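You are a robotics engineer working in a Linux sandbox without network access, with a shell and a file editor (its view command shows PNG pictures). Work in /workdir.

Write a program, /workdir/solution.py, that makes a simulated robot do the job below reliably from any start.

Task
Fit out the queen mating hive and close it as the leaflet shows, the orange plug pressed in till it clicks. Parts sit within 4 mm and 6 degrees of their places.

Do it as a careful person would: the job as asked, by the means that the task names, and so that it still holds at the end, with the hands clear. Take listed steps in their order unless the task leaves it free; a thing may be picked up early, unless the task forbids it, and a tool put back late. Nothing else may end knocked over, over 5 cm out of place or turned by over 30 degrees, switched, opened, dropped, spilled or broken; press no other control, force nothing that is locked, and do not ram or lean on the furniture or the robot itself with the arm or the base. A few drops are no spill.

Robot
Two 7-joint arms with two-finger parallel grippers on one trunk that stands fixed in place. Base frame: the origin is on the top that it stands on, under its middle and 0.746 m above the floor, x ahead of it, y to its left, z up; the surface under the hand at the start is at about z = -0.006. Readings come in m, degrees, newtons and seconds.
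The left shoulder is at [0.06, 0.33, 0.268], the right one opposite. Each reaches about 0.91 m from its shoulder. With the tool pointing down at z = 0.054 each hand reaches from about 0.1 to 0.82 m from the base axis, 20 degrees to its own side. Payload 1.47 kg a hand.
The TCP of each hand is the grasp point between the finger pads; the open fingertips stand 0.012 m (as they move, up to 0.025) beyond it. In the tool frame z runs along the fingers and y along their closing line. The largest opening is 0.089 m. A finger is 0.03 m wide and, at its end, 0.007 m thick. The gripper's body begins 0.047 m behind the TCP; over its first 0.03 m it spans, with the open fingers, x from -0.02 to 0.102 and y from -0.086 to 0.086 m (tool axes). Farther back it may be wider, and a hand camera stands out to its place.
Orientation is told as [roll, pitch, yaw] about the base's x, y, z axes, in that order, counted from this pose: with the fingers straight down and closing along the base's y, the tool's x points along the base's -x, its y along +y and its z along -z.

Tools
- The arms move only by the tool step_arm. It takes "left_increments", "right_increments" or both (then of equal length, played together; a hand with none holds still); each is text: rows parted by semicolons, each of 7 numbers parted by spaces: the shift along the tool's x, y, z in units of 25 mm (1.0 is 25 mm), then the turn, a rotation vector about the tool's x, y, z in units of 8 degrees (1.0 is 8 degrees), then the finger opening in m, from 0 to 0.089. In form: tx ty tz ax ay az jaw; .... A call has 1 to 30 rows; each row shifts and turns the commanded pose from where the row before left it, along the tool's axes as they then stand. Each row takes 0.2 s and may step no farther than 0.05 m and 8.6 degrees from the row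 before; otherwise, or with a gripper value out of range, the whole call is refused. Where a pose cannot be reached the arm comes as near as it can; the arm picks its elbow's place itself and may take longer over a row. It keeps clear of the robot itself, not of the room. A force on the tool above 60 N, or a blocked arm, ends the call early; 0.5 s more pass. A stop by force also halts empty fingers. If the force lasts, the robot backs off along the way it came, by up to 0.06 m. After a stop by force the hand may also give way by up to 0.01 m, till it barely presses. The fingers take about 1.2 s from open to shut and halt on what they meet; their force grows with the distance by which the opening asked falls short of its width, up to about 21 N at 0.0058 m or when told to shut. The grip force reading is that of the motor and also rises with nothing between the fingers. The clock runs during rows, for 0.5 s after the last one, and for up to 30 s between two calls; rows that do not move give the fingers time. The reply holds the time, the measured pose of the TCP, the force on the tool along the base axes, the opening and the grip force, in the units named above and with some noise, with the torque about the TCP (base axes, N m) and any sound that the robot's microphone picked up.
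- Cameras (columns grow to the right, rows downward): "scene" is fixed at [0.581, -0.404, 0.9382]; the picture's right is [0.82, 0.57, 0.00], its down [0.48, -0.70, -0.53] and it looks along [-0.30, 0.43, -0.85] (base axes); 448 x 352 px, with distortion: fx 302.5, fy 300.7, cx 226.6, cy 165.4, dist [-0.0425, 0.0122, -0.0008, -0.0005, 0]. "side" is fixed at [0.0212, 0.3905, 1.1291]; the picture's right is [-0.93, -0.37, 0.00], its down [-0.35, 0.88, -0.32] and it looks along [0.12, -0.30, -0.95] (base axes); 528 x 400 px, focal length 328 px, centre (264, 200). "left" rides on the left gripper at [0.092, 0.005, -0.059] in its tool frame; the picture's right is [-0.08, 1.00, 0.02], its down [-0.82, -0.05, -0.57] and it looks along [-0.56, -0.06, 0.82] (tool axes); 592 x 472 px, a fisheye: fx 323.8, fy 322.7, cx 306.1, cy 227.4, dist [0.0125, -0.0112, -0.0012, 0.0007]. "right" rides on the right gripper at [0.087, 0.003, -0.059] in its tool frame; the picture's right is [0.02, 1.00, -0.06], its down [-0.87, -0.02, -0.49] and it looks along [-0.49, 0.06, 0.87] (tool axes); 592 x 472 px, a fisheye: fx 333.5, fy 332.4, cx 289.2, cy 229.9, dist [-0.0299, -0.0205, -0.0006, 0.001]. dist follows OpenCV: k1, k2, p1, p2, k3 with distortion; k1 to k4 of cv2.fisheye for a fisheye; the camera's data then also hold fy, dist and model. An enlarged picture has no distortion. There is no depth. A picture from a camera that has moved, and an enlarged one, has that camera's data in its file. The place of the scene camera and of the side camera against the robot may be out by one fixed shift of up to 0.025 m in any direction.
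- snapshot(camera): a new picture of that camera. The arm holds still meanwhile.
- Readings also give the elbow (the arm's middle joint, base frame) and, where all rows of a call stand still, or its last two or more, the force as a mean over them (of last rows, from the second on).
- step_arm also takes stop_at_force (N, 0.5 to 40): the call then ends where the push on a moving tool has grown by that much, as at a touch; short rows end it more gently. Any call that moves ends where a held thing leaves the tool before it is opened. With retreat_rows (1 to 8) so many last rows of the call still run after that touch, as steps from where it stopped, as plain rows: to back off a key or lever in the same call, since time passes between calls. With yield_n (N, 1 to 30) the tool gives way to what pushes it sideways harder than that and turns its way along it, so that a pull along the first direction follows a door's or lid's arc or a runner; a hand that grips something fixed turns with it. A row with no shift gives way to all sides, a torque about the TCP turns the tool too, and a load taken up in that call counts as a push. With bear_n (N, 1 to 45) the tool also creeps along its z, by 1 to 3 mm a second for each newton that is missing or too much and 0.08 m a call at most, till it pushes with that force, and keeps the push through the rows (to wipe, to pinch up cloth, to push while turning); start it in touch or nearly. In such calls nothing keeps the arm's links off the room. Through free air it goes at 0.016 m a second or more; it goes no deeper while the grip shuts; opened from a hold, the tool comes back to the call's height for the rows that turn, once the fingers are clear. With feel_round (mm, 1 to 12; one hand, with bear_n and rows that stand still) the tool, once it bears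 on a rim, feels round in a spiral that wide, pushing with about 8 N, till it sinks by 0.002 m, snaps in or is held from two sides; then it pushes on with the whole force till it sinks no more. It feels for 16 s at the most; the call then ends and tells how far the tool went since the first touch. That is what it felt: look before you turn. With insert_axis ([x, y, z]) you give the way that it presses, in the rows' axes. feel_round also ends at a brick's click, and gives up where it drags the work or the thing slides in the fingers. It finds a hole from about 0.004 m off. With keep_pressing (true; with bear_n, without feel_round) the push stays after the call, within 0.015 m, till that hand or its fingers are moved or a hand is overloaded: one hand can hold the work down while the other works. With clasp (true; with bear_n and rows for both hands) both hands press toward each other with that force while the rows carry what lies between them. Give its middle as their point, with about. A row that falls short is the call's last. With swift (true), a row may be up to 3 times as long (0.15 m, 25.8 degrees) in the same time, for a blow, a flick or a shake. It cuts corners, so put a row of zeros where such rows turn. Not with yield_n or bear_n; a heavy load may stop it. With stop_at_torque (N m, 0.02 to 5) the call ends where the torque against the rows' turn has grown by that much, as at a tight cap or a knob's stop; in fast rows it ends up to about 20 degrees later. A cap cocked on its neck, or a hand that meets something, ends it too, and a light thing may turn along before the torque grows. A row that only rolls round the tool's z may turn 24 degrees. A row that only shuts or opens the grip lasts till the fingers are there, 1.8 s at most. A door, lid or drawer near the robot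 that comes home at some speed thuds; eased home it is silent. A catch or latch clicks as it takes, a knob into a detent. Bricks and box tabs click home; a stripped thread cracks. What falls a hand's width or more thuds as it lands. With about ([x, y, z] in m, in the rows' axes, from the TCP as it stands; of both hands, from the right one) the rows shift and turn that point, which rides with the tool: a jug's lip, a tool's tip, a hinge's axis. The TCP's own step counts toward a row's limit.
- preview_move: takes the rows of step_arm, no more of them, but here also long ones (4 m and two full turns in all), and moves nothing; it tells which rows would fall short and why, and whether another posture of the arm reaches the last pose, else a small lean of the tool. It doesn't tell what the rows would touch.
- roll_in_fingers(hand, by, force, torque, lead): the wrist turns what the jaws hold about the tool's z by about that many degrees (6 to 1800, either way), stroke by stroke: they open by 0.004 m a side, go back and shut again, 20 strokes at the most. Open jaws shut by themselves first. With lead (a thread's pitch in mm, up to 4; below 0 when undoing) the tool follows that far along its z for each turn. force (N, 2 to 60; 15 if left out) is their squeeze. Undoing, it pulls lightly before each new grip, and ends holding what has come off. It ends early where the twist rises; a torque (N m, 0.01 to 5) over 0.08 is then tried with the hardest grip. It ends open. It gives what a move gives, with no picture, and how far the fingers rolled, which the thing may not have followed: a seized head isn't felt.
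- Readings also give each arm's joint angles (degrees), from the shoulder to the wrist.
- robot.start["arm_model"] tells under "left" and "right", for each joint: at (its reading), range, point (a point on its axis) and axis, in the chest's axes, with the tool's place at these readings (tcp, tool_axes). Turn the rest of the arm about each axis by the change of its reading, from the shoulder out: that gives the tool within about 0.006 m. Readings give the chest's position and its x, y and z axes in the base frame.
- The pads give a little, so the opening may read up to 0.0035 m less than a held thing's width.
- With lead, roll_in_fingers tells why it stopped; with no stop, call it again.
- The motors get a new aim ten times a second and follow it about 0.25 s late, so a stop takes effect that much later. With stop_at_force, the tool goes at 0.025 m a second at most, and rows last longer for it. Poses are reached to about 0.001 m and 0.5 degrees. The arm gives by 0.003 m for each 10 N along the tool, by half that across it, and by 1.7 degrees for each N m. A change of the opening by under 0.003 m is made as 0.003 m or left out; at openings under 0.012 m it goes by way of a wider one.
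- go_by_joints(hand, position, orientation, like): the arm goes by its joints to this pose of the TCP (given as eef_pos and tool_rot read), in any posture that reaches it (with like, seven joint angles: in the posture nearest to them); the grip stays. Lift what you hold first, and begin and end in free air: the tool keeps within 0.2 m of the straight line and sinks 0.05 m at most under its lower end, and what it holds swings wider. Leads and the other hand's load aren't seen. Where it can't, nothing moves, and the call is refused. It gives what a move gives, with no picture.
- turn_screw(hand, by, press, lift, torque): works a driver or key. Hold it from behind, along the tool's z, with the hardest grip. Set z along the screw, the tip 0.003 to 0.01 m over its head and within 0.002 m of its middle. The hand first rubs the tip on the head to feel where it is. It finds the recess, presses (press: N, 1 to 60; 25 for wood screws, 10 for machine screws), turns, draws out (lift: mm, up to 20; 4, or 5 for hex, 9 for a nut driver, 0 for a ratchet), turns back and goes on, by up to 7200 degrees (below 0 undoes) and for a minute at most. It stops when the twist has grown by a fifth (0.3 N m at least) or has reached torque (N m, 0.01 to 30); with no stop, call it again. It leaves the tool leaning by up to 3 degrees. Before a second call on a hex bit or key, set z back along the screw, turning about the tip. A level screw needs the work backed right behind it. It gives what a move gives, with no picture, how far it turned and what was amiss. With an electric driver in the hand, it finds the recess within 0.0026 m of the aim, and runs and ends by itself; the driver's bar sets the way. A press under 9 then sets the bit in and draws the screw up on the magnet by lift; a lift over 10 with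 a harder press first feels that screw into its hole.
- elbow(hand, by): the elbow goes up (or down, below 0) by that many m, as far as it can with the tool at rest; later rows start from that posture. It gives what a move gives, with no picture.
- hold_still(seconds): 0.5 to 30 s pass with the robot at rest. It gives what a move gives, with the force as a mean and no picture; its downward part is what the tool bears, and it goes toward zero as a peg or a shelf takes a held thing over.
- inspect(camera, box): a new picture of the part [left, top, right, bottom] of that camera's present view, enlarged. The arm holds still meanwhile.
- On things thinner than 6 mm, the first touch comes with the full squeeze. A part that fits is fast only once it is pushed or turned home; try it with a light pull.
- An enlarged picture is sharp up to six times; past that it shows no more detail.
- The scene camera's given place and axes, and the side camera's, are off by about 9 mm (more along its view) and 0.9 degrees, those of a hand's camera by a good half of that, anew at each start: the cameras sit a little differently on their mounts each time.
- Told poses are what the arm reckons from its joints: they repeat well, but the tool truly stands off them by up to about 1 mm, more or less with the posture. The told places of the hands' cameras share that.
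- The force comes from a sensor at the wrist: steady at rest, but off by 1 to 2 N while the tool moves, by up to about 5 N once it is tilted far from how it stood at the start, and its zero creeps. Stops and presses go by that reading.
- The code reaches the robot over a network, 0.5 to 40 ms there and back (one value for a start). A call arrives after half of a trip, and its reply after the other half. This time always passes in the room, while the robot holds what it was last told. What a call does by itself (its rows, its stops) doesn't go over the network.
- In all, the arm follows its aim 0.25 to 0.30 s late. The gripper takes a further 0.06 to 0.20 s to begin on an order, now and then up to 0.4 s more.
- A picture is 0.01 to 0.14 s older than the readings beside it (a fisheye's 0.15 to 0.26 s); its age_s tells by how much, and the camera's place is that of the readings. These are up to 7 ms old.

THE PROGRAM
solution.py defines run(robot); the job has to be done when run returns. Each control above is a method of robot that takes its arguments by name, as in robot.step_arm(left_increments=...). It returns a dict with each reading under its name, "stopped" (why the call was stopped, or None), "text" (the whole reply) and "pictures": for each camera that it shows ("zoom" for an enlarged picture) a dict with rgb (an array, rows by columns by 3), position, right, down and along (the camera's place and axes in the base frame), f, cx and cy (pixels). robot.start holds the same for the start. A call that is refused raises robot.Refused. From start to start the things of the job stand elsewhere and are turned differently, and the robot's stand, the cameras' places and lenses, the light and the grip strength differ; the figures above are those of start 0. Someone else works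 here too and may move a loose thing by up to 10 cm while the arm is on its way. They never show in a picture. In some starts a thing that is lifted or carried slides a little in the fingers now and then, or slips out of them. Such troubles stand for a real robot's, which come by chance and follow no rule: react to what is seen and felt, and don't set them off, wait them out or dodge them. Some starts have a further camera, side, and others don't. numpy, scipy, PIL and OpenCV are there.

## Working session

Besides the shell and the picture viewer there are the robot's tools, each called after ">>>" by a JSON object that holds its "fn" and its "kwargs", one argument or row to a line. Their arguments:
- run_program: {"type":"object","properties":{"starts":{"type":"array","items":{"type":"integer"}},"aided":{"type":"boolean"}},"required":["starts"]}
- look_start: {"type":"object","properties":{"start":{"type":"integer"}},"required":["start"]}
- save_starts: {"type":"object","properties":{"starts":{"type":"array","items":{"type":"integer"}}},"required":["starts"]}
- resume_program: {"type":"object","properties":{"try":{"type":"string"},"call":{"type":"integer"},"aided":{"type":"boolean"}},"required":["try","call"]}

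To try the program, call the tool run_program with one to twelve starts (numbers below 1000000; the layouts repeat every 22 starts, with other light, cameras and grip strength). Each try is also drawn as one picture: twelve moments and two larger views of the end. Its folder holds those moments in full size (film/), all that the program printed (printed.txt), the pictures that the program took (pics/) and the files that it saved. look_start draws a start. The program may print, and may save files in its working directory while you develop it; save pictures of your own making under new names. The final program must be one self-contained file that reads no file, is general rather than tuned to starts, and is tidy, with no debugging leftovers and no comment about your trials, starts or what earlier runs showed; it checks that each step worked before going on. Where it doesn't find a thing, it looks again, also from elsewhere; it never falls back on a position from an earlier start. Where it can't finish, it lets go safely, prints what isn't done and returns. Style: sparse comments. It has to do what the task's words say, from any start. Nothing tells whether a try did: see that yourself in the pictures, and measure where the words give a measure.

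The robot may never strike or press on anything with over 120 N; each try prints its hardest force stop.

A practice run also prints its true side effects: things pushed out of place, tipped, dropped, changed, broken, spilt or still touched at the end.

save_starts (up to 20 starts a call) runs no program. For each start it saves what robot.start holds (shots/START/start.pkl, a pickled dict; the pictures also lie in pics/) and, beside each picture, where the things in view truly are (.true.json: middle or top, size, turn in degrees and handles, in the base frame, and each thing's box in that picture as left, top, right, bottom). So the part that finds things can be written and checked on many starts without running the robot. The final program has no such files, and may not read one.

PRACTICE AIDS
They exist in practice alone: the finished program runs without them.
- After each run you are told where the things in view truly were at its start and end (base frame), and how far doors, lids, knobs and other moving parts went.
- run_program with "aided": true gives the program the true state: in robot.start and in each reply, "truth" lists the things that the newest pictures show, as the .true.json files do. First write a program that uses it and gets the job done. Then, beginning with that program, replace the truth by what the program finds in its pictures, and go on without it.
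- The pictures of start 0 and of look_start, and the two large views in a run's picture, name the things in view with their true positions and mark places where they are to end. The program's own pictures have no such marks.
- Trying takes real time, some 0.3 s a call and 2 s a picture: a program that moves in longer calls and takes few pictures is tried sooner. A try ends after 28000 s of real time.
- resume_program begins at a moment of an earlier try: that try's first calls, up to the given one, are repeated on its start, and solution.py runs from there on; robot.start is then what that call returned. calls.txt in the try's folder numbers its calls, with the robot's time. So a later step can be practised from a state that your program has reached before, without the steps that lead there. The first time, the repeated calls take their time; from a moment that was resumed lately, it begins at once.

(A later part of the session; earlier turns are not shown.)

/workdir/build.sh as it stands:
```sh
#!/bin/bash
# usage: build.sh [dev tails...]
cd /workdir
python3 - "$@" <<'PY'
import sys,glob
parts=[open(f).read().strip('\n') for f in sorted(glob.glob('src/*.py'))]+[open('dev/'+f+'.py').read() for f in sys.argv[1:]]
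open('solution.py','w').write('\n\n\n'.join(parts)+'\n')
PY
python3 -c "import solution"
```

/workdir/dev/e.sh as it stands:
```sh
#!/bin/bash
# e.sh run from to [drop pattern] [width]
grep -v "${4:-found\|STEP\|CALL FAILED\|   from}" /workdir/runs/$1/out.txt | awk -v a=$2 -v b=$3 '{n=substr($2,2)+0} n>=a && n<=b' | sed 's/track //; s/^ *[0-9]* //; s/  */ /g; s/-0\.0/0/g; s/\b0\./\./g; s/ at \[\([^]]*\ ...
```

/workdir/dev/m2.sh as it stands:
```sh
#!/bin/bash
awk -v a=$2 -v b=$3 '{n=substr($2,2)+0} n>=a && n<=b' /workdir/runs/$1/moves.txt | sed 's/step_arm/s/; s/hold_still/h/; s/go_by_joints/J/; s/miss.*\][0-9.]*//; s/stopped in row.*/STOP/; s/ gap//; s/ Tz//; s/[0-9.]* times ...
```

```bash
cd /workdir; dev/e.sh 034_start235 280 304 | head; dev/m2.sh 034_start235 298 319;  dev/e.sh 034_start235 338 400 | head -22; cat runs/034_start235/printed.txt | head; ls runs/034_start235 | head -30
```

```text
#291 47 box .51 d [-.2 -.3 0] [0 0 .0] err - 
#291 48 frame held .26 d [.1 0 .0] [.0 0 .1] v1 0s err -
#296 49 box .51 d [.0 -.1 0] [0 0 .0] err - 
#296 50 frame held .52 d [-.2 .2 .4] [.3 .1 -.1] v2 0s err -
#302 51 box .56 d [.3 .3 0] [0 0 .0] err - 
#302 52 frame held .49 d [-.3 -.1 -.2] [0 -.1 -.2] v2 0s err -
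 492 #298 r s [410 -83 231.5] [0.2 0.2 -0.7] 19.2 0.01 
 493 #299 r h [410 -83 231.9] [0.4 0.3 -0.5] 19.2 0.00 
 493 #300 r snapshot [410 -83 231.9] [0.4 0.3 -0.5] 19.2 0.00 taken
 494 #301 l h [394 130 395.5] [-0.5 0.6 0.1] 59.9 0.03 
 494 #302 l inspect [394 130 395.5] [-0.5 0.6 0.1] 59.9 0.00 
 495 #303 r s [409 -82 231.6] [0.4 0.2 -0.5] 19.2 0.00 
 502 #304 r s [409 -82 157.2] [0.4 0.1 -0.6] 19.2 -0.01 
 504 #305 r s [409 -82 141.5] [0.4 0.1 -0.5] 19.2 0.00 
 505 #306 r h [409 -81 141.6] [0.4 0.1 -0.6] 19.2 0.00 
 505 #307 r snapshot [409 -81 141.6] [0.4 0.1 -0.6] 19.2 0.00 taken
 506 #308 l h [394 130 395.5] [-0.3 0.7 -0.2] 59.9 0.01 
 506 #309 l inspect [394 130 395.5] [-0.3 0.7 -0.2] 59.9 0.00 
 507 #310 r s [409 -82 141.5] [0.4 0.0 -0.7] 19.2 0.00 
 508 #311 r s [409 -82 141.7] [0.4 0.0 -0.6] 19.2 0.00 
 510 #312 r s [409 -83 124.8] [0.3 0.1 0.1] 19.2 -0.01 STOP
 511 #313 r s [409 -82 124.9] [0.4 0.4 0.3] 23.5 -0.01 
 513 #314 r s [409 -83 159.8] [0.3 0.2 -0.4] 23.5 -0.01 
 514 #315 r s [409 -83 200.2] [0.3 0.0 -0.4] 59.7 -0.01 
 515 #316 r h [409 -83 199.9] [0.3 0.0 -0.3] 59.7 -0.01 
 515 #317 r inspect [409 -83 199.9] [0.3 0.0 -0.3] 59.7 0.00 
 516 #318 l h [394 130 395.5] [-0.2 0.9 -0.1] 59.9 0.01 
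 516 #319 l inspect [394 130 395.5] [-0.2 0.9 -0.1] 59.9 0.00 
#355 63 box .60 d [-.2 0 .0] [0 .0 0] err - 
#355 64 feeder .68 d [.2 -.1 .0] [.0 .0 0] err - 
#355 65 float .31 d [.1 .0 .0] [.0 0 -.1] err - 
#355 66 float .31 d [.1 .3 .0] [.0 0 -3.9] err - 
#355 67 excluder .34 d [-.7 .1 .0] [.0 0 .1] err - 
#355 RUMMAGE frame True views 69-73 top .40 - at [409 -84 62] 29s
#355 PLAN 7 frame right to box slant 0/0 drop 0 cost .0 
#358 68 frame .59 d [-1.1 .0 -1.3] [-.1 -.5 0] err - 
#361 69 frame .69 d [.0 .4 -.2] [.1 .6 .0] err - 
#374 70 stand .50 d [-.3 -.2 .0] [0 .0 .1] err - 
#374 lift -.1 score .50 view 76 -
#387 71 box .50 d [.2 -.1 0] [.0 .0 .0] err - 
#387 72 frame held .36 d [-.3 -.4 -.2] [.1 .0 .5] v1 0s err -
#391 73 box .51 d [0 -.2 0] [.0 .0 .0] err - 
#391 74 frame held .53 d [-.1 -.2 -.1] [.1 .0 .0] v1 0s err -
#398 75 box .51 d [-.1 .3 0] [.0 0 .0] err - 
#398 76 frame held .59 d [-.3 .0 -.1] [0 0 -.3] v1 0s err -
calls.txt
film
film.png
moves.txt
out.txt
pics
printed.txt
rec.pkl
solution.py
state0.pkl
state1.pkl
state10.pkl
state11.pkl
state2.pkl
state3.pkl
state4.pkl
state5.pkl
state6.pkl
state7.pkl
state8.pkl
state9.pkl
```

```bash
cd /workdir; ./build.sh t_common t_rec
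```

```text
(no output)
```

>>> {"fn": "run_program", "kwargs": {
  "starts": [246,249,251,252,257,262,266,268,271,273,274,279]
}}

```text
start 246: the program ran to its end; ended at 1149 s after 713 calls; force stops 0; side effects: none; picture: runs/035_start246/film.png
truly, at the start (base frame, m): blue hive box middle [0.312, 0.045, 0.055], turned -92.0 degrees; comb frame middle [0.393, -0.205, 0.053], turned 85.0 degrees; comb frame middle [0.389, -0.255, 0.053], turned -80.0 degrees; comb frame middle [0.385, -0.305, 0.053], turned 85.0 degrees; comb frame middle [0.381, -0.356, 0.053], turned -84.0 degrees; wire queen excluder middle [0.397, -0.158, 0.051], turned -95.0 degrees; white syrup feeder middle [0.182, -0.45, 0.045], turned -2.0 degrees; cork float middle [0.291, -0.474, 0.041], turned -83.0 degrees; cork float middle [0.152, -0.106, 0.041], turned 87.0 degrees; crown board middle [0.249, 0.378, 0.01], turned -12.0 degrees; narrow feeder lid middle [0.13, 0.066, 0.01], turned 29.0 degrees; hive roof middle [0.466, 0.37, 0.035], turned -92.0 degrees; orange queen cell plug middle [0.467, 0.022, 0.006], turned 92.0 degrees; frame stand middle [0.389, -0.254, 0.044], turned -95.0 degrees; leaflet middle [0.62, -0.1, 0.136], turned -99.0 degrees; plug block middle [0.261, 0.232, 0.012], turned -121.0 degrees
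truly, at the end (base frame, m): blue hive box middle [0.313, 0.045, 0.055], turned -92.0 degrees; comb frame middle [0.326, 0.028, 0.06], turned -92.0 degrees; comb frame middle [0.332, 0.126, 0.06], turned -92.0 degrees; comb frame middle [0.33, 0.095, 0.06], turned -92.0 degrees; comb frame middle [0.328, 0.061, 0.06], turned 88.0 degrees; wire queen excluder middle [0.327, 0.004, 0.057], turned -92.0 degrees; white syrup feeder middle [0.325, -0.03, 0.056], turned 88.0 degrees; cork float middle [0.298, -0.029, 0.058], turned 88.0 degrees; cork float middle [0.352, -0.029, 0.058], turned -3.0 degrees; crown board middle [0.329, 0.077, 0.123], turned -92.0 degrees; narrow feeder lid middle [0.324, -0.03, 0.123], turned -92.0 degrees; hive roof middle [0.328, 0.046, 0.131], turned 88.0 degrees; orange queen cell plug middle [0.329, 0.077, 0.111], turned 79.0 degrees

start 249: the program ran to its end; ended at 1824 s after 1056 calls; force stops 0; side effects: none; picture: runs/035_start249/film.png
truly, at the start (base frame, m): blue hive box middle [0.369, -0.037, 0.049], turned -97.0 degrees; comb frame middle [0.42, -0.329, 0.049], turned -63.0 degrees; comb frame middle [0.44, -0.384, 0.049], turned -73.0 degrees; comb frame middle [0.455, -0.43, 0.049], turned -68.0 degrees; comb frame middle [0.471, -0.481, 0.049], turned -64.0 degrees; wire queen excluder middle [0.404, -0.284, 0.046], turned -71.0 degrees; white syrup feeder middle [0.141, -0.111, 0.039], turned -153.0 degrees; cork float middle [0.258, -0.396, 0.035], turned 43.0 degrees; cork float middle [0.133, -0.515, 0.035], turned 40.0 degrees; crown board middle [0.253, 0.36, 0.004], turned 11.0 degrees; narrow feeder lid middle [0.403, 0.165, 0.004], turned -91.0 degrees; hive roof middle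 [0.519, 0.326, 0.029], turned 76.0 degrees; orange queen cell plug middle [0.536, 0.06, 0.001], turned 133.0 degrees; frame stand middle [0.436, -0.376, 0.039], turned -71.0 degrees; plug block middle [0.28, 0.13, 0.009], turned -48.0 degrees; leaflet middle [0.716, -0.036, 0.13], turned -95.0 degrees
truly, at the end (base frame, m): blue hive box middle [0.389, -0.027, 0.049], turned -102.0 degrees; comb frame middle [0.412, 0.018, 0.054], turned -102.0 degrees; comb frame middle [0.419, 0.049, 0.054], turned -101.0 degrees; comb frame middle [0.405, -0.014, 0.054], turned -102.0 degrees; comb frame middle [0.399, -0.044, 0.054], turned -102.0 degrees; wire queen excluder middle [0.394, -0.067, 0.051], turned -102.0 degrees; white syrup feeder middle [0.386, -0.1, 0.05], turned 79.0 degrees; cork float middle [0.361, -0.094, 0.051], turned -101.0 degrees; cork float middle [0.412, -0.105, 0.051], turned 80.0 degrees; crown board middle [0.409, 0.001, 0.115], turned 78.0 degrees; narrow feeder lid middle [0.388, -0.101, 0.115], turned 78.0 degrees; hive roof middle [0.403, -0.031, 0.123], turned -102.0 degrees

start 251: the program ran to its end; ended at 925 s after 601 calls; force stops 0; side effects: none; picture: runs/035_start251/film.png
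truly, at the start (base frame, m): blue hive box middle [0.456, 0.307, 0.055], turned 94.0 degrees; comb frame middle [0.426, 0.035, 0.056], turned 102.0 degrees; comb frame middle [0.437, -0.013, 0.056], turned 102.0 degrees; comb frame middle [0.447, -0.061, 0.056], turned 114.0 degrees; comb frame middle [0.458, -0.109, 0.056], turned 102.0 degrees; wire queen excluder middle [0.416, 0.08, 0.053], turned -78.0 degrees; white syrup feeder middle [0.2, -0.153, 0.045], turned -40.0 degrees; cork float middle [0.119, 0.116, 0.042], turned 68.0 degrees; cork float middle [0.378, -0.247, 0.042], turned 157.0 degrees; crown board middle [0.044, 0.647, 0.01], turned -119.0 degrees; narrow feeder lid middle [0.05, 0.458, 0.01], turned 77.0 degrees; hive roof middle [0.574, 0.65, 0.035], turned -86.0 degrees; orange queen cell plug middle [0.221, 0.217, 0.007], turned -43.0 degrees; frame stand middle [0.437, -0.012, 0.045], turned -78.0 degrees; plug block middle [0.213, 0.463, 0.013], turned -85.0 degrees; leaflet middle [0.688, 0.215, 0.137], turned -91.0 degrees
truly, at the end (base frame, m): blue hive box middle [0.456, 0.307, 0.055], turned 94.0 degrees; comb frame middle [0.446, 0.257, 0.06], turned -86.0 degrees; comb frame middle [0.447, 0.225, 0.06], turned 95.0 degrees; comb frame middle [0.443, 0.289, 0.06], turned -86.0 degrees; comb frame middle [0.441, 0.322, 0.06], turned -86.0 degrees; wire queen excluder middle [0.437, 0.346, 0.057], turned -86.0 degrees; white syrup feeder middle [0.437, 0.379, 0.057], turned -86.0 degrees; cork float middle [0.462, 0.381, 0.058], turned -176.0 degrees; cork float middle [0.409, 0.377, 0.058], turned 94.0 degrees; crown board middle [0.443, 0.274, 0.123], turned -86.0 degrees; hive roof middle [0.441, 0.308, 0.13], turned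 -86.0 degrees; orange queen cell plug middle [0.443, 0.274, 0.111], turned -6.0 degrees

start 252: the program ran to its end; ended at 985 s after 660 calls; force stops 0; side effects: none; picture: runs/035_start252/film.png
truly, at the start (base frame, m): blue hive box middle [0.401, 0.174, 0.051], turned 103.0 degrees; comb frame middle [0.476, -0.113, 0.051], turned 75.0 degrees; comb frame middle [0.46, -0.166, 0.051], turned 85.0 degrees; comb frame middle [0.449, -0.214, 0.051], turned 76.0 degrees; comb frame middle [0.437, -0.262, 0.051], turned 93.0 degrees; wire queen excluder middle [0.483, -0.073, 0.048], turned -104.0 degrees; white syrup feeder middle [0.235, 0.057, 0.041], turned -26.0 degrees; cork float middle [0.071, -0.067, 0.038], turned 179.0 degrees; cork float middle [0.248, -0.312, 0.038], turned -50.0 degrees; crown board middle [0.165, 0.54, 0.006], turned 0.0 degrees; narrow feeder lid middle [0.272, 0.394, 0.006], turned 93.0 degrees; hive roof middle [0.506, 0.5, 0.031], turned 87.0 degrees; orange queen cell plug middle [0.193, 0.243, 0.003], turned -150.0 degrees; frame stand middle [0.461, -0.165, 0.041], turned -104.0 degrees; leaflet middle [0.704, 0.125, 0.118], turned -98.0 degrees
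truly, at the end (base frame, m): blue hive box middle [0.402, 0.176, 0.051], turned 103.0 degrees; comb frame middle [0.385, 0.189, 0.056], turned 103.0 degrees; comb frame middle [0.406, 0.094, 0.056], turned 102.0 degrees; comb frame middle [0.398, 0.125, 0.056], turned 103.0 degrees; comb frame middle [0.392, 0.157, 0.056], turned 103.0 degrees; wire queen excluder middle [0.379, 0.212, 0.053], turned -77.0 degrees; white syrup feeder middle [0.371, 0.244, 0.052], turned -77.0 degrees; cork float middle [0.397, 0.249, 0.054], turned 103.0 degrees; cork float middle [0.345, 0.237, 0.054], turned -167.0 degrees; crown board middle [0.394, 0.141, 0.118], turned -77.0 degrees; narrow feeder lid middle [0.372, 0.244, 0.118], turned 103.0 degrees; hive roof middle [0.389, 0.173, 0.126], turned 103.0 degrees; orange queen cell plug middle [0.394, 0.141, 0.107], turned 22.0 degrees

start 257: the program ran to its end; ended at 872 s after 406 calls; force stops 0; side effects: none; picture: runs/035_start257/film.png
truly, at the start (base frame, m): blue hive box middle [0.398, -0.065, 0.056], turned -98.0 degrees; comb frame middle [0.413, -0.372, 0.056], turned -113.0 degrees; comb frame middle [0.406, -0.423, 0.056], turned 82.0 degrees; comb frame middle [0.399, -0.473, 0.056], turned 82.0 degrees; comb frame middle [0.392, -0.524, 0.056], turned 82.0 degrees; wire queen excluder middle [0.42, -0.325, 0.053], turned -98.0 degrees; white syrup feeder middle [0.056, -0.195, 0.046], turned -89.0 degrees; cork float middle [0.113, -0.536, 0.043], turned -105.0 degrees; cork float middle [0.189, -0.377, 0.043], turned 161.0 degrees; crown board middle [0.216, 0.42, 0.011], turned -16.0 degrees; narrow feeder lid middle [0.235, -0.001, 0.011], turned -86.0 degrees; hive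 roof middle [0.481, 0.26, 0.036], turned -82.0 degrees; orange queen cell plug middle [0.128, 0.199, 0.005], turned 78.0 degrees; frame stand middle [0.406, -0.422, 0.046], turned -98.0 degrees; plug block middle [0.304, 0.092, 0.014], turned -64.0 degrees; leaflet middle [0.714, -0.192, 0.133], turned -96.0 degrees
truly, at the end (base frame, m): blue hive box middle [0.398, -0.065, 0.056], turned -98.0 degrees; comb frame middle [0.416, -0.36, 0.056], turned -113.0 degrees; comb frame middle [0.406, -0.431, 0.056], turned 84.0 degrees; comb frame middle [0.403, -0.454, 0.056], turned 83.0 degrees; comb frame middle [0.395, -0.511, 0.056], turned 82.0 degrees; wire queen excluder middle [0.423, -0.312, 0.053], turned -98.0 degrees; white syrup feeder middle [0.036, -0.121, 0.021], turned 69.0 degrees; cork float middle [0.113, -0.536, 0.043], turned -105.0 degrees; cork float middle [0.189, -0.377, 0.043], turned 161.0 degrees; crown board middle [0.216, 0.42, 0.011], turned -16.0 degrees; narrow feeder lid middle [0.235, -0.001, 0.011], turned -86.0 degrees; hive roof middle [0.481, 0.26, 0.036], turned -82.0 degrees; orange queen cell plug middle [0.128, 0.199, 0.005], turned 78.0 degrees

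start 262: the program ran to its end; ended at 988 s after 642 calls; force stops 0; side effects: none; picture: runs/035_start262/film.png
truly, at the start (base frame, m): blue hive box middle [0.334, 0.289, 0.052], turned -98.0 degrees; comb frame middle [0.421, -0.03, 0.054], turned 95.0 degrees; comb frame middle [0.425, -0.078, 0.054], turned 95.0 degrees; comb frame middle [0.429, -0.125, 0.054], turned 89.0 degrees; comb frame middle [0.433, -0.173, 0.054], turned 78.0 degrees; wire queen excluder middle [0.418, 0.015, 0.051], turned -85.0 degrees; white syrup feeder middle [0.286, -0.23, 0.041], turned 4.0 degrees; cork float middle [0.53, 0.167, 0.038], turned 81.0 degrees; cork float middle [0.27, -0.054, 0.038], turned -151.0 degrees; crown board middle [0.174, 0.698, 0.005], turned -115.0 degrees; narrow feeder lid middle [0.122, 0.166, 0.005], turned -55.0 degrees; hive roof middle [0.544, 0.637, 0.031], turned 31.0 degrees; orange queen cell plug middle [0.534, 0.32, -0.001], turned 139.0 degrees; frame stand middle [0.425, -0.077, 0.042], turned -85.0 degrees; leaflet middle [0.674, 0.188, 0.131], turned -92.0 degrees; plug block middle [0.279, 0.475, 0.01], turned -76.0 degrees
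truly, at the end (base frame, m): blue hive box middle [0.334, 0.286, 0.052], turned -98.0 degrees; comb frame middle [0.352, 0.301, 0.057], turned -98.0 degrees; comb frame middle [0.361, 0.368, 0.057], turned 82.0 degrees; comb frame middle [0.347, 0.269, 0.057], turned 82.0 degrees; comb frame middle [0.356, 0.335, 0.057], turned 82.0 degrees; wire queen excluder middle [0.342, 0.244, 0.054], turned -98.0 degrees; white syrup feeder middle [0.338, 0.21, 0.053], turned -98.0 degrees; cork float middle [0.311, 0.214, 0.055], turned -98.0 degrees; cork float middle [0.366, 0.204, 0.055], turned 82.0 degrees; hive roof middle [0.349, 0.286, 0.13], turned -98.0 degrees; orange queen cell plug middle [0.353, 0.318, 0.11], turned -17.0 degrees; plug block middle [0.279, 0.475, 0.01], turned -76.0 degrees

start 266: the program ran to its end; ended at 1067 s after 699 calls; force stops 0; side effects: none; picture: runs/035_start266/film.png
truly, at the start (base frame, m): blue hive box middle [0.342, 0.028, 0.059], turned -94.0 degrees; comb frame middle [0.541, 0.396, 0.063], turned -148.0 degrees; comb frame middle [0.589, 0.409, 0.063], turned -165.0 degrees; comb frame middle [0.636, 0.422, 0.063], turned 19.0 degrees; comb frame middle [0.684, 0.435, 0.063], turned -165.0 degrees; wire queen excluder middle [0.477, 0.381, 0.06], turned -170.0 degrees; white syrup feeder middle [0.221, -0.201, 0.049], turned 8.0 degrees; cork float middle [0.537, 0.063, 0.045], turned -150.0 degrees; cork float middle [0.181, -0.075, 0.045], turned -63.0 degrees; crown board middle [0.231, 0.334, 0.014], turned -8.0 degrees; narrow feeder lid middle [0.124, 0.147, 0.014], turned -8.0 degrees; hive roof middle [0.454, -0.3, 0.039], turned -106.0 degrees; orange queen cell plug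 middle [0.197, 0.045, 0.008], turned 101.0 degrees; leaflet middle [0.708, 0.0, 0.135], turned -91.0 degrees
truly, at the end (base frame, m): blue hive box middle [0.342, 0.028, 0.059], turned -94.0 degrees; comb frame middle [0.357, 0.043, 0.064], turned 86.0 degrees; comb frame middle [0.356, 0.012, 0.064], turned -93.0 degrees; comb frame middle [0.36, 0.076, 0.064], turned -93.0 degrees; comb frame middle [0.361, 0.109, 0.064], turned -93.0 degrees; wire queen excluder middle [0.354, -0.011, 0.061], turned -94.0 degrees; white syrup feeder middle [0.353, -0.046, 0.06], turned -94.0 degrees; cork float middle [0.327, -0.045, 0.061], turned 86.0 degrees; cork float middle [0.379, -0.046, 0.061], turned 177.0 degrees; crown board middle [0.358, 0.058, 0.126], turned -94.0 degrees; narrow feeder lid middle [0.351, -0.046, 0.126], turned -94.0 degrees; hive roof middle [0.357, 0.027, 0.133], turned 86.0 degrees; orange queen cell plug middle [0.358, 0.058, 0.114], turned 97.0 degrees

start 268: the program ran to its end; ended at 1139 s after 698 calls; force stops 0; side effects: none; picture: runs/035_start268/film.png
truly, at the start (base frame, m): blue hive box middle [0.312, 0.045, 0.055], turned -92.0 degrees; comb frame middle [0.393, -0.205, 0.053], turned 85.0 degrees; comb frame middle [0.389, -0.255, 0.053], turned -80.0 degrees; comb frame middle [0.385, -0.305, 0.053], turned 85.0 degrees; comb frame middle [0.381, -0.356, 0.053], turned -84.0 degrees; wire queen excluder middle [0.397, -0.158, 0.051], turned -95.0 degrees; white syrup feeder middle [0.182, -0.45, 0.045], turned -2.0 degrees; cork float middle [0.291, -0.474, 0.041], turned -83.0 degrees; cork float middle [0.152, -0.106, 0.041], turned 87.0 degrees; crown board middle [0.249, 0.378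, 0.01], turned -12.0 degrees; narrow feeder lid middle [0.13, 0.066, 0.01], turned 29.0 degrees; hive roof middle [0.466, 0.37, 0.035], turned -92.0 degrees; orange queen cell plug middle [0.461, 0.02, 0.006], turned 67.0 degrees; frame stand middle [0.389, -0.254, 0.044], turned -95.0 degrees; leaflet middle [0.62, -0.1, 0.136], turned -99.0 degrees; plug block middle [0.261, 0.232, 0.012], turned -121.0 degrees
truly, at the end (base frame, m): blue hive box middle [0.312, 0.045, 0.055], turned -93.0 degrees; comb frame middle [0.327, 0.061, 0.06], turned -93.0 degrees; comb frame middle [0.331, 0.126, 0.06], turned -93.0 degrees; comb frame middle [0.329, 0.095, 0.06], turned -93.0 degrees; comb frame middle [0.326, 0.029, 0.06], turned 87.0 degrees; wire queen excluder middle [0.326, 0.004, 0.057], turned -93.0 degrees; white syrup feeder middle [0.323, -0.03, 0.056], turned 87.0 degrees; cork float middle [0.349, -0.033, 0.058], turned -93.0 degrees; cork float middle [0.296, -0.028, 0.058], turned 178.0 degrees; crown board middle [0.328, 0.075, 0.123], turned 87.0 degrees; narrow feeder lid middle [0.323, -0.031, 0.123], turned -93.0 degrees; hive roof middle [0.328, 0.044, 0.131], turned 87.0 degrees; orange queen cell plug middle [0.328, 0.075, 0.111], turned 60.0 degrees

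start 271: the program ran to its end; ended at 999 s after 658 calls; force stops 0; side effects: none; picture: runs/035_start271/film.png
truly, at the start (base frame, m): blue hive box middle [0.369, -0.037, 0.049], turned -97.0 degrees; comb frame middle [0.42, -0.329, 0.049], turned -63.0 degrees; comb frame middle [0.44, -0.384, 0.049], turned -73.0 degrees; comb frame middle [0.455, -0.43, 0.049], turned -68.0 degrees; comb frame middle [0.471, -0.481, 0.049], turned -64.0 degrees; wire queen excluder middle [0.404, -0.284, 0.046], turned -71.0 degrees; white syrup feeder middle [0.141, -0.111, 0.039], turned -153.0 degrees; cork float middle [0.258, -0.396, 0.035], turned 43.0 degrees; cork float middle [0.133, -0.515, 0.035], turned 40.0 degrees; crown board middle [0.253, 0.36, 0.004], turned 11.0 degrees; narrow feeder lid middle [0.403, 0.165, 0.004], turned -91.0 degrees; hive roof middle [0.519, 0.326, 0.029], turned 76.0 degrees; orange queen cell plug middle [0.536, 0.06, 0.001], turned 133.0 degrees; frame stand middle [0.436, -0.376, 0.039], turned -71.0 degrees; plug block middle [0.28, 0.13, 0.009], turned -48.0 degrees; leaflet middle [0.716, -0.036, 0.13], turned -95.0 degrees
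truly, at the end (base frame, m): blue hive box middle [0.369, -0.037, 0.049], turned -97.0 degrees; comb frame middle [0.38, -0.053, 0.054], turned -97.0 degrees; comb frame middle [0.39, 0.01, 0.054], turned -97.0 degrees; comb frame middle [0.394, 0.041, 0.054], turned -97.0 degrees; comb frame middle [0.385, -0.023, 0.054], turned -97.0 degrees; wire queen excluder middle [0.377, -0.077, 0.051], turned -97.0 degrees; white syrup feeder middle [0.372, -0.109, 0.05], turned 83.0 degrees; cork float middle [0.343, -0.106, 0.051], turned -97.0 degrees; cork float middle [0.399, -0.112, 0.051], turned 79.0 degrees; crown board middle [0.386, -0.006, 0.115], turned 83.0 degrees; narrow feeder lid middle [0.372, -0.111, 0.115], turned 83.0 degrees; hive roof middle [0.383, -0.041, 0.123], turned -97.0 degrees

start 273: the program ran to its end; ended at 1213 s after 757 calls; force stops 0; side effects: none; picture: runs/035_start273/film.png
truly, at the start (base frame, m): blue hive box middle [0.456, 0.307, 0.055], turned 94.0 degrees; comb frame middle [0.426, 0.035, 0.056], turned 102.0 degrees; comb frame middle [0.437, -0.013, 0.056], turned 102.0 degrees; comb frame middle [0.447, -0.061, 0.056], turned 114.0 degrees; comb frame middle [0.458, -0.109, 0.056], turned 102.0 degrees; wire queen excluder middle [0.416, 0.08, 0.053], turned -78.0 degrees; white syrup feeder middle [0.2, -0.153, 0.045], turned -40.0 degrees; cork float middle [0.119, 0.116, 0.042], turned 68.0 degrees; cork float middle [0.378, -0.247, 0.042], turned 157.0 degrees; crown board middle [0.044, 0.647, 0.01], turned -119.0 degrees; narrow feeder lid middle [0.05, 0.458, 0.01], turned 77.0 degrees; hive roof middle [0.574, 0.65, 0.035], turned -86.0 degrees; orange queen cell plug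 middle [0.217, 0.213, 0.007], turned -60.0 degrees; frame stand middle [0.437, -0.012, 0.045], turned -78.0 degrees; leaflet middle [0.688, 0.215, 0.137], turned -91.0 degrees; plug block middle [0.213, 0.463, 0.013], turned -85.0 degrees
truly, at the end (base frame, m): blue hive box middle [0.456, 0.307, 0.055], turned 94.0 degrees; comb frame middle [0.44, 0.321, 0.06], turned -85.0 degrees; comb frame middle [0.448, 0.224, 0.06], turned 95.0 degrees; comb frame middle [0.443, 0.289, 0.06], turned -86.0 degrees; comb frame middle [0.445, 0.257, 0.06], turned -85.0 degrees; wire queen excluder middle [0.438, 0.345, 0.057], turned 94.0 degrees; white syrup feeder middle [0.436, 0.376, 0.057], turned -86.0 degrees; cork float middle [0.409, 0.373, 0.058], turned 94.0 degrees; cork float middle [0.463, 0.378, 0.058], turned -176.0 degrees; crown board middle [0.443, 0.275, 0.123], turned -86.0 degrees; narrow feeder lid middle [0.436, 0.38, 0.123], turned 94.0 degrees; hive roof middle [0.442, 0.307, 0.13], turned -85.0 degrees; orange queen cell plug middle [0.443, 0.275, 0.111], turned -4.0 degrees

start 274: the program ran to its end; ended at 1093 s after 703 calls; force stops 0; side effects: none; picture: runs/035_start274/film.png
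truly, at the start (base frame, m): blue hive box middle [0.401, 0.174, 0.051], turned 103.0 degrees; comb frame middle [0.476, -0.113, 0.051], turned 75.0 degrees; comb frame middle [0.46, -0.166, 0.051], turned 85.0 degrees; comb frame middle [0.449, -0.214, 0.051], turned 76.0 degrees; comb frame middle [0.437, -0.262, 0.051], turned 93.0 degrees; wire queen excluder middle [0.483, -0.073, 0.048], turned -104.0 degrees; white syrup feeder middle [0.235, 0.057, 0.041], turned -26.0 degrees; cork float middle [0.071, -0.067, 0.038], turned 179.0 degrees; cork float middle [0.248, -0.312, 0.038], turned -50.0 degrees; crown board middle [0.165, 0.54, 0.006], turned 0.0 degrees; narrow feeder lid middle [0.272, 0.394, 0.006], turned 93.0 degrees; hive roof middle [0.507, 0.5, 0.031], turned 87.0 degrees; orange queen cell plug middle [0.19, 0.252, 0.0], turned 141.0 degrees; frame stand middle [0.461, -0.165, 0.041], turned -104.0 degrees; leaflet middle [0.704, 0.125, 0.118], turned -98.0 degrees; plug block middle [0.255, 0.287, 0.011], turned -89.0 degrees
truly, at the end (base frame, m): blue hive box middle [0.402, 0.176, 0.051], turned 103.0 degrees; comb frame middle [0.385, 0.187, 0.056], turned 103.0 degrees; comb frame middle [0.406, 0.094, 0.056], turned 103.0 degrees; comb frame middle [0.393, 0.157, 0.056], turned 103.0 degrees; comb frame middle [0.4, 0.125, 0.056], turned 103.0 degrees; wire queen excluder middle [0.379, 0.211, 0.053], turned -77.0 degrees; white syrup feeder middle [0.372, 0.242, 0.052], turned -77.0 degrees; cork float middle [0.398, 0.249, 0.054], turned 102.0 degrees; cork float middle [0.345, 0.236, 0.054], turned -77.0 degrees; crown board middle [0.395, 0.141, 0.118], turned -77.0 degrees; narrow feeder lid middle [0.372, 0.245, 0.118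], turned 103.0 degrees; hive roof middle [0.388, 0.172, 0.126], turned -78.0 degrees

start 279: the program ran to its end; ended at 1216 s after 750 calls; force stops 0; side effects: none; picture: runs/035_start279/film.png
truly, at the start (base frame, m): blue hive box middle [0.398, -0.065, 0.056], turned -98.0 degrees; comb frame middle [0.413, -0.372, 0.056], turned -113.0 degrees; comb frame middle [0.406, -0.423, 0.056], turned 82.0 degrees; comb frame middle [0.399, -0.473, 0.056], turned 82.0 degrees; comb frame middle [0.392, -0.524, 0.056], turned 82.0 degrees; wire queen excluder middle [0.42, -0.325, 0.053], turned -98.0 degrees; white syrup feeder middle [0.056, -0.195, 0.046], turned -89.0 degrees; cork float middle [0.113, -0.536, 0.043], turned -105.0 degrees; cork float middle [0.189, -0.377, 0.043], turned 161.0 degrees; crown board middle [0.216, 0.42, 0.011], turned -16.0 degrees; narrow feeder lid middle [0.235, -0.001, 0.011], turned -86.0 degrees; hive roof middle [0.481, 0.26, 0.036], turned -82.0 degrees; orange queen cell plug middle [0.128, 0.199, 0.005], turned 78.0 degrees; plug block middle [0.304, 0.092, 0.014], turned -64.0 degrees; frame stand middle [0.406, -0.422, 0.046], turned -98.0 degrees; leaflet middle [0.714, -0.192, 0.133], turned -96.0 degrees
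truly, at the end (base frame, m): blue hive box middle [0.398, -0.065, 0.056], turned -98.0 degrees; comb frame middle [0.409, -0.082, 0.062], turned 82.0 degrees; comb frame middle [0.425, 0.014, 0.062], turned 82.0 degrees; comb frame middle [0.419, -0.017, 0.062], turned -98.0 degrees; comb frame middle [0.415, -0.05, 0.062], turned -98.0 degrees; wire queen excluder middle [0.407, -0.107, 0.059], turned -98.0 degrees; white syrup feeder middle [0.402, -0.138, 0.058], turned -98.0 degrees; cork float middle [0.375, -0.136, 0.059], turned 82.0 degrees; cork float middle [0.428, -0.144, 0.059], turned -99.0 degrees; crown board middle [0.416, -0.033, 0.125], turned -98.0 degrees; hive roof middle [0.413, -0.067, 0.133], turned 81.0 degrees; frame stand middle [0.406, -0.422, 0.046], turned -98.0 degrees
```

```bash
cd /workdir; grep -E "SAY|Trace" runs/035_*/out.txt | cut -c15-190 | sed 's/.out.txt://'; dev/e.sh 035_start257 90 406 | head -60
```

```text
246 784 #497 SAY crown board: the crown board is not where it was
2461023 #621 SAY plug: the right arm has no clear way
2491056 #695 SAY plug: the plug does not go in
2491113 #731 SAY plug: the plug is not where it was
2491189 #757 SAY plug: the plug has something in its way
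2491272 #790 SAY plug: the plug has something in its way
2491362 #824 SAY plug: the plug is not between the fingers
2491446 #855 SAY plug: the plug has something in its way
2491537 #892 SAY plug: the plug is not between the fingers
2491643 #934 SAY plug: the box is not where it was
257 230 #125 SAY feeder: the feeder slipped out of the fingers
257 284 #143 SAY feeder: the right arm has no clear way
257 305 #159 SAY feeder: the feeder is not between the fingers
257 401 #200 SAY feeder: the feeder is not between the fingers
257 492 #240 SAY feeder: the feeder is not between the fingers
257 584 #277 SAY feeder: the feeder is not between the fingers
257 682 #321 SAY feeder: the feeder is not between the fingers
257 770 #355 SAY feeder: the feeder has something in its way
257 849 #387 SAY feeder: the feeder is not between the fingers
257 857 #390 SAY Stopped: the feeder could not be put in its place. Not done: feeder, float, float, excluder, frame, frame, frame, frame, lid, crown board, plug, roof.
266 358 #202 SAY float: the float is not between the fingers
268 198 #108 SAY feeder: the feeder slipped out of the fingers
268 924 #569 SAY plug: the plug is not where it was
273 303 #160 SAY float: the float slipped out of the fingers
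274 335 #173 SAY float: the float does not go in
274 864 #558 SAY crown board: the crown board slipped out of the fingers
279 718 #439 SAY frame: the frame is not between the fingers
2791083 #671 SAY roof: the roof is not between the fingers
#109 PLAN 0 feeder right to box slant 15/15 drop 0 cost .9 
#113 0 feeder .72 d [.5 .3 0] [0 0 -.4] err - 
#116 1 feeder .65 d [-.4 0 0] [0 0 0] err - 
#125 SAY feeder: the feeder slipped out of the fingers
#142 RUMMAGE feeder True views 29-33 top .55 - at [38 -120 21] 32s
#142 PLAN 1 feeder right to box slant 60/30 drop 0 cost 2.8 
#143 SAY feeder: the right arm has no clear way
#145 PLAN 2 feeder right to table slant 30/60 drop 12 cost 8.7 
#148 2 feeder .40 d [-.3 .3 0] [0 .0 -.1] err - 
#151 3 feeder .25 d [-.7 -.1 0] [0 .0 .1] err - 
#159 SAY feeder: the feeder is not between the fingers
#185 RUMMAGE feeder True views 36-40 top .40 - at [35 -126 21] 34s
#185 PLAN 3 feeder HANDOVER w8 s1 left to box slant 119/30 drop 0 cost 12.4 
#192 4 feeder .25 d [.8 1.5 .0] [.0 .0 -.3] err - 
#195 5 feeder .15 d [-1.8 -.2 0] [.0 0 -.2] err - NOT SEEN
#200 SAY feeder: the feeder is not between the fingers
#223 RUMMAGE feeder True views 43-47 top .59 - at [38 -121 21] 34s
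#223 PLAN 4 feeder right to box slant 60/30 drop 0 cost 2.8 
#229 6 feeder .63 d [-.4 .1 .0] [.0 .0 .0] err - 
#232 7 feeder .55 d [-.4 -.4 .0] [0 .0 .0] err - 
#240 SAY feeder: the feeder is not between the fingers
#262 RUMMAGE feeder True views 50-54 top .51 - at [36 -126 22] 33s
#262 PLAN 5 feeder HANDOVER w8 s0 left to box slant 120/30 drop 0 cost 13.4 
#269 8 feeder .40 d [-.5 .5 0] [0 .0 .0] err - 
#272 9 feeder .26 d [-.8 .8 0] [0 .0 -.2] err - 
#277 SAY feeder: the feeder is not between the fingers
#304 RUMMAGE feeder True views 57-61 top .39 - at [37 -121 21] 34s
#304 PLAN 6 feeder right to table slant 60/30 drop 17 cost 9.3 
#310 10 feeder .44 d [.3 -.3 0] [.0 .0 -.1] err - 
#313 11 feeder .49 d [-.2 .3 0] [.0 0 .1] err - 
#321 SAY feeder: the feeder is not between the fingers
#344 RUMMAGE feeder True views 64-68 top .46 - at [35 -126 20] 34s
#344 PLAN 7 feeder HANDOVER w8 s0 left to box slant 120/30 drop 0 cost 14.4 
#351 12 feeder .40 d [-.1 1.5 .0] [0 .0 -.1] err - 
#354 13 feeder .21 d [-.7 .7 .0] [0 .0 -.2] err - NOT SEEN
#355 SAY feeder: the feeder has something in its way
#373 RUMMAGE feeder True views 71-75 top .69 - at [38 -120 21] 33s
#373 PLAN 8 feeder right to table slant 30/60 drop 0 cost 5.6 
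#376 14 feeder .42 d [-.7 .1 0] [0 .0 .0] err - 
#379 15 feeder .26 d [-.2 .3 0] [0 .0 -.1] err - 
#387 SAY feeder: the feeder is not between the fingers
#390 SAY Stopped: the feeder could not be put in its place. Not done: feeder, float, float, excluder, frame, frame, frame, frame, 
#406 END
```

```bash
cd /workdir; dev/e.sh 035_start262 520 700 | grep -v " box "| tail -28
```

```text
#521 105 plug held .41 d [-.8 -.4 .7] [.1 -2.7 .0] v1 0s err -
#525 106 plug held .42 d [-.5 .3 .4] [-.1 -1.1 .0] v1 0s err -
#532 PLAN 11 plug left to crown board slant 45/30 drop 5 cost 2.0 
#535 107 plug .55 d [1.2 1.1 .0] [.0 0 1.1] err - 
#538 108 plug .59 d [-.6 .4 .0] [.0 0 .2] err - 
#551 110 crown board .40 d [1.1 .5 0] [0 .0 -.3] err - 
#551 111 plug held .80 d [.5 0 .5] [.0 .2 0] v1 0s err -
#555 113 crown board .51 d [-.5 -.1 0] [0 0 0] err - 
#555 114 plug held .71 d [.1 .1 .3] [0 .0 .0] v1 0s err -
#563 116 crown board .41 d [-.7 -.1 .0] [0 0 .2] err - 
#563 117 plug 1.03 d [-.9 .2 1.3] [-.2 -.5 .0] err - 
#586 118 roof .65 d [.0 .2 0] [.0 0 .0] err - 
#589 119 roof .45 d [.6 .8 0] [.0 0 0] err - 
#600 121 roof held .54 d [2.0 .2 -.7] [.1 .1 0] v1 0s err -
#606 124 roof held .34 d [-2.9 -.2 .2] [.0 -.2 0] v2 3s err -
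#612 127 roof held .39 d [-.2 .0 -.6] [.2 .2 0] v2 0s err -
#625 130 roof .41 d [-1.1 .9 -1.0] [-.1 -.3 -.2] err - 
#642 END
```

```bash
cd /workdir; grep scale runs/035_start262/out.txt; dev/m2.sh 035_start257 118 126; echo; dev/m2.sh 035_start257 152 159; echo; dev/m2.sh 035_start257 196 200; echo; dev/m2.sh 035_start257 233 240; echo;  dev/m2.sh 035_start257 314 321;echo;  dev/m2.sh 035_start257 380 387; cat dev/show.py; grep -n -A3 "^FEEDER" src/b_shapes.py
```

```text
scale 0.9882 level -9.2
 223 #118 r s [56 -193 99.7] [0.1 0.1 0.0] 15.6 0.00 
 223 #119 r s [56 -193 99.7] [0.0 0.1 0.1] 15.6 0.00 
 224 #120 r s [57 -193 99.7] [0.1 0.0 -0.2] 15.6 0.00 
 225 #121 r s [56 -193 99.6] [0.2 0.2 -0.2] 15.6 -0.02 
 226 #122 r h [56 -193 99.6] [0.2 0.2 -0.2] 15.6 -0.02 
 227 #123 r s [56 -193 99.5] [0.1 0.0 -0.3] 7.6 -0.02 
 228 #124 r s [56 -193 115.5] [0.1 0.2 -0.7] 7.6 -0.01 
 230 #125 r s FAILED the feeder slipped out of the fingers
 231 #126 l s [281 645 424.4] [-0.2 0.3 -0.2] 60.0 -0.01 

 297 #152 r s [60 -59 129.4] [0.4 0.4 -0.1] 16.1 -0.03 
 300 #153 r s [59 -63 74.0] [0.2 0.2 0.0] 16.1 -0.02 
 301 #154 r s [59 -63 74.2] [0.1 0.2 0.0] 16.1 -0.01 
 302 #155 r s [59 -63 74.2] [0.1 0.3 0.1] 16.1 -0.01 
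 302 #156 r s [59 -63 74.2] [0.1 0.3 0.1] 16.1 -0.01 
 303 #157 r h [59 -63 74.2] [0.1 0.2 0.1] 16.1 -0.01 
 304 #158 r s [59 -63 74.2] [0.2 0.3 0.1] 16.1 -0.02 
 305 #159 r s [59 -63 74.2] [0.1 0.3 0.1] 16.1 -0.01 

 396 #196 r s [13 -179 89.3] [0.0 -0.1 0.3] 18.9 0.01 
 398 #197 r s [17 -177 83.9] [0.0 0.2 0.3] 15.6 0.01 the right forearm leant on something,
 399 #198 r h [17 -178 83.7] [0.0 0.1 0.2] 15.6 0.00 hardest press of base, trunk or arm s
 400 #199 r s [17 -178 83.7] [-0.1 0.2 0.3] 15.6 0.01 hardest press of base, trunk or arm 
 401 #200 r s [13 -179 88.9] [0.0 0.1 0.1] 15.6 0.00 hardest press of base, trunk or arm s

 486 #233 r s [64 -48 95.0] [0.2 0.1 0.1] 15.6 -0.06 hardest press of base, trunk or arm s
 488 #234 r s [64 -50 87.8] [0.0 0.2 0.3] 15.6 -0.03 hardest press of base, trunk or arm s
 488 #235 r s [63 -50 86.8] [-0.1 0.4 0.3] 15.6 0.00 hardest press of base, trunk or arm s
 489 #236 r s [63 -50 86.9] [0.1 0.2 0.3] 15.6 -0.04 hardest press of base, trunk or arm s
 490 #237 r s [63 -50 86.9] [0.0 0.3 0.3] 15.6 -0.02 hardest press of base, trunk or arm s
 491 #238 r h [63 -50 86.9] [0.0 0.2 0.3] 15.6 -0.02 hardest press of base, trunk or arm s
 492 #239 r s [63 -50 86.9] [0.1 0.3 0.3] 15.6 -0.03 hardest press of base, trunk or arm s
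 492 #240 r s [63 -50 86.9] [0.1 0.2 0.4] 15.6 -0.03 hardest press of base, trunk or arm s

 676 #314 r s [62 -50 97.5] [0.4 0.1 -0.1] 15.6 -0.09 hardest press of base, trunk or arm 
 677 #315 r s [63 -51 89.3] [0.2 0.1 0.0] 15.6 -0.06 hardest press of base, trunk or arm s
 678 #316 r s [63 -51 89.4] [0.2 0.2 -0.1] 15.6 -0.05 hardest press of base, trunk or arm 
 679 #317 r s [63 -51 89.4] [0.4 0.1 0.0] 15.6 -0.07 hardest press of base, trunk or arm s
 680 #318 r s [63 -51 89.4] [0.2 0.1 -0.1] 15.6 -0.05 hardest press of base, trunk or arm 
 680 #319 r h [63 -51 89.4] [0.3 0.0 -0.1] 15.6 -0.07 hardest press of base, trunk or arm 
 681 #320 r s [63 -51 89.4] [0.1 0.1 0.1] 15.6 -0.05 hardest press of base, trunk or arm s
 682 #321 r s [63 -51 89.4] [0.2 0.0 0.0] 15.6 -0.06 hardest press of base, trunk or arm s

 841 #380 r s [60 -60 133.5] [0.2 0.6 0.2] 16.1 0.00 hardest press of base, trunk or arm s
 845 #381 r s [59 -62 74.2] [0.1 0.4 0.3] 16.1 0.00 hardest press of base, trunk or arm so
 845 #382 r s [59 -62 74.3] [0.1 0.3 0.2] 16.1 -0.01 hardest press of base, trunk or arm s
 846 #383 r s [59 -62 74.3] [0.1 0.3 0.2] 16.1 -0.02 hardest press of base, trunk or arm s
 847 #384 r s [59 -62 74.3] [0.1 0.3 0.2] 16.1 -0.01 hardest press of base, trunk or arm s
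 848 #385 r h [59 -62 74.3] [0.1 0.4 0.4] 16.1 -0.01 hardest press of base, trunk or arm s
 849 #386 r s [59 -62 74.3] [-0.1 0.3 0.3] 16.1 0.00 hardest press of base, trunk or arm s
 849 #387 r s [59 -62 74.3] [0.1 0.4 0.3] 16.1 -0.01 hardest press of base, trunk or arm s
from rlib import *
# show.py run n1 n2 ... : views nearest to these call numbers
r=Rec(sys.argv[1]); N=np.array([v['n'] for v in r.R['views']]); ids=[int(np.abs(N-int(n)).argmin()) for n in sys.argv[2:]]
sheet([r.view(i).lens['rgb'] for i in ids],min(3,len(ids)),480); print(ids,N[ids])
85:FEEDER = Shape(slab(25.3, 55.2, 0, 3, WHITE) + walls((22.4, 52.3), (25.3, 55.2), 3, 97, WHITE)
86-               + slab(22.4, 4, 3, 103, WHITE))
87-FLOAT = Shape(slab(19.6, 19.6, 0, 7.7, WOOD), [(0, 0, 6, 7.7, 96, WOOD)])
88-EXCLUDER = Shape(slab(5, 65.5, 95, 101, WOOD) + slab(5, 56, 87, 95, WOOD) + slab(2, 56, 0, 87, GREY))
```

```bash
cd /workdir; for n in 151 152 153 154 155 156 157 196 197 198 233 234 235 237 315 318 381 384; do grep " #$n " runs/035_start257/moves.txt | cut -c1-260; done; grep -l "leant" runs/03[345]_*/moves.txt; cd dev; python3 show.py 035_start257 148 151 232 195 229 379
```

```text
 295 #151 r inspect [60.9 -59.3 129.5] [0.2 0.5 -0.1] gap 59.6 Tz 0.00  1.57 times; it has an f, cx and cy of its own
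 297 #152 r step_arm [60.9 -59.2 129.4] [0.4 0.4 -0.1] gap 16.1 Tz -0.03 miss [-0.6 -3.9 61.7]0.1 
 300 #153 r step_arm [59.2 -63.3 74.0] [0.2 0.2 0.0] gap 16.1 Tz -0.02 miss [1.3 1.2 43.7]0.1 
 301 #154 r step_arm [59.2 -63.2 74.2] [0.1 0.2 0.0] gap 16.1 Tz -0.01 miss [1.3 1.3 43.6]0.1 
 302 #155 r step_arm [59.2 -63.2 74.2] [0.1 0.3 0.1] gap 16.1 Tz -0.01 miss [1.3 1.2 43.6]0.1 
 302 #156 r step_arm [59.2 -63.2 74.2] [0.1 0.3 0.1] gap 16.1 Tz -0.01 miss [1.3 1.2 43.6]0.1 
 303 #157 r hold_still [59.2 -63.2 74.2] [0.1 0.2 0.1] gap 16.1 Tz -0.01  
 396 #196 r step_arm [13.3 -179.6 89.3] [0.0 -0.1 0.3] gap 18.9 Tz 0.01 miss [-0.5 0.0 0.4]0.2 
 398 #197 r step_arm [17.3 -177.9 83.9] [0.0 0.2 0.3] gap 15.6 Tz 0.01 miss [3.3 2.2 34.9]1.3 the right forearm leant on something, up to 59 N | hardest press of base, trunk or arm so far: 57 N | stops so far: 1 | stopped in row 6 (right hand): the arm was blo
 399 #198 r hold_still [17.4 -178.0 83.7] [0.0 0.1 0.2] gap 15.6 Tz 0.00  hardest press of base, trunk or arm so far: 57 N | stops so far: 1
 486 #233 r step_arm [64.5 -48.4 95.0] [0.2 0.1 0.1] gap 15.6 Tz -0.06 miss [-0.3 -2.9 38.8]0.1 hardest press of base, trunk or arm so far: 57 N | stops so far: 1
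 488 #234 r step_arm [64.0 -50.1 87.8] [0.0 0.2 0.3] gap 15.6 Tz -0.03 miss [4.9 11.7 61.7]0.1 hardest press of base, trunk or arm so far: 57 N | stops so far: 1
 488 #235 r step_arm [63.9 -50.0 86.8] [-0.1 0.4 0.3] gap 15.6 Tz 0.00 miss [4.8 11.8 60.4]0.1 hardest press of base, trunk or arm so far: 57 N | stops so far: 1
 490 #237 r step_arm [63.9 -50.0 86.9] [0.0 0.3 0.3] gap 15.6 Tz -0.02 miss [4.8 11.8 60.5]0.1 hardest press of base, trunk or arm so far: 57 N | stops so far: 1
 677 #315 r step_arm [63.1 -51.6 89.3] [0.2 0.1 0.0] gap 15.6 Tz -0.06 miss [3.7 9.9 64.3]0.4 hardest press of base, trunk or arm so far: 74 N | stops so far: 2
 680 #318 r step_arm [63.0 -51.5 89.4] [0.2 0.1 -0.1] gap 15.6 Tz -0.05 miss [3.6 9.9 64.1]0.4 hardest press of base, trunk or arm so far: 74 N | stops so far: 2
 845 #381 r step_arm [59.7 -62.6 74.2] [0.1 0.4 0.3] gap 16.1 Tz 0.00 miss [1.4 1.7 44.4]0.4 hardest press of base, trunk or arm so far: 74 N | stops so far: 3
 847 #384 r step_arm [59.7 -62.6 74.3] [0.1 0.3 0.2] gap 16.1 Tz -0.01 miss [1.4 1.7 44.2]0.4 hardest press of base, trunk or arm so far: 74 N | stops so far: 3
runs/033_start206/moves.txt
runs/035_start249/moves.txt
runs/035_start257/moves.txt
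[34, 35, 49, 42, 48, 77] [148 151 232 195 229 379]
```

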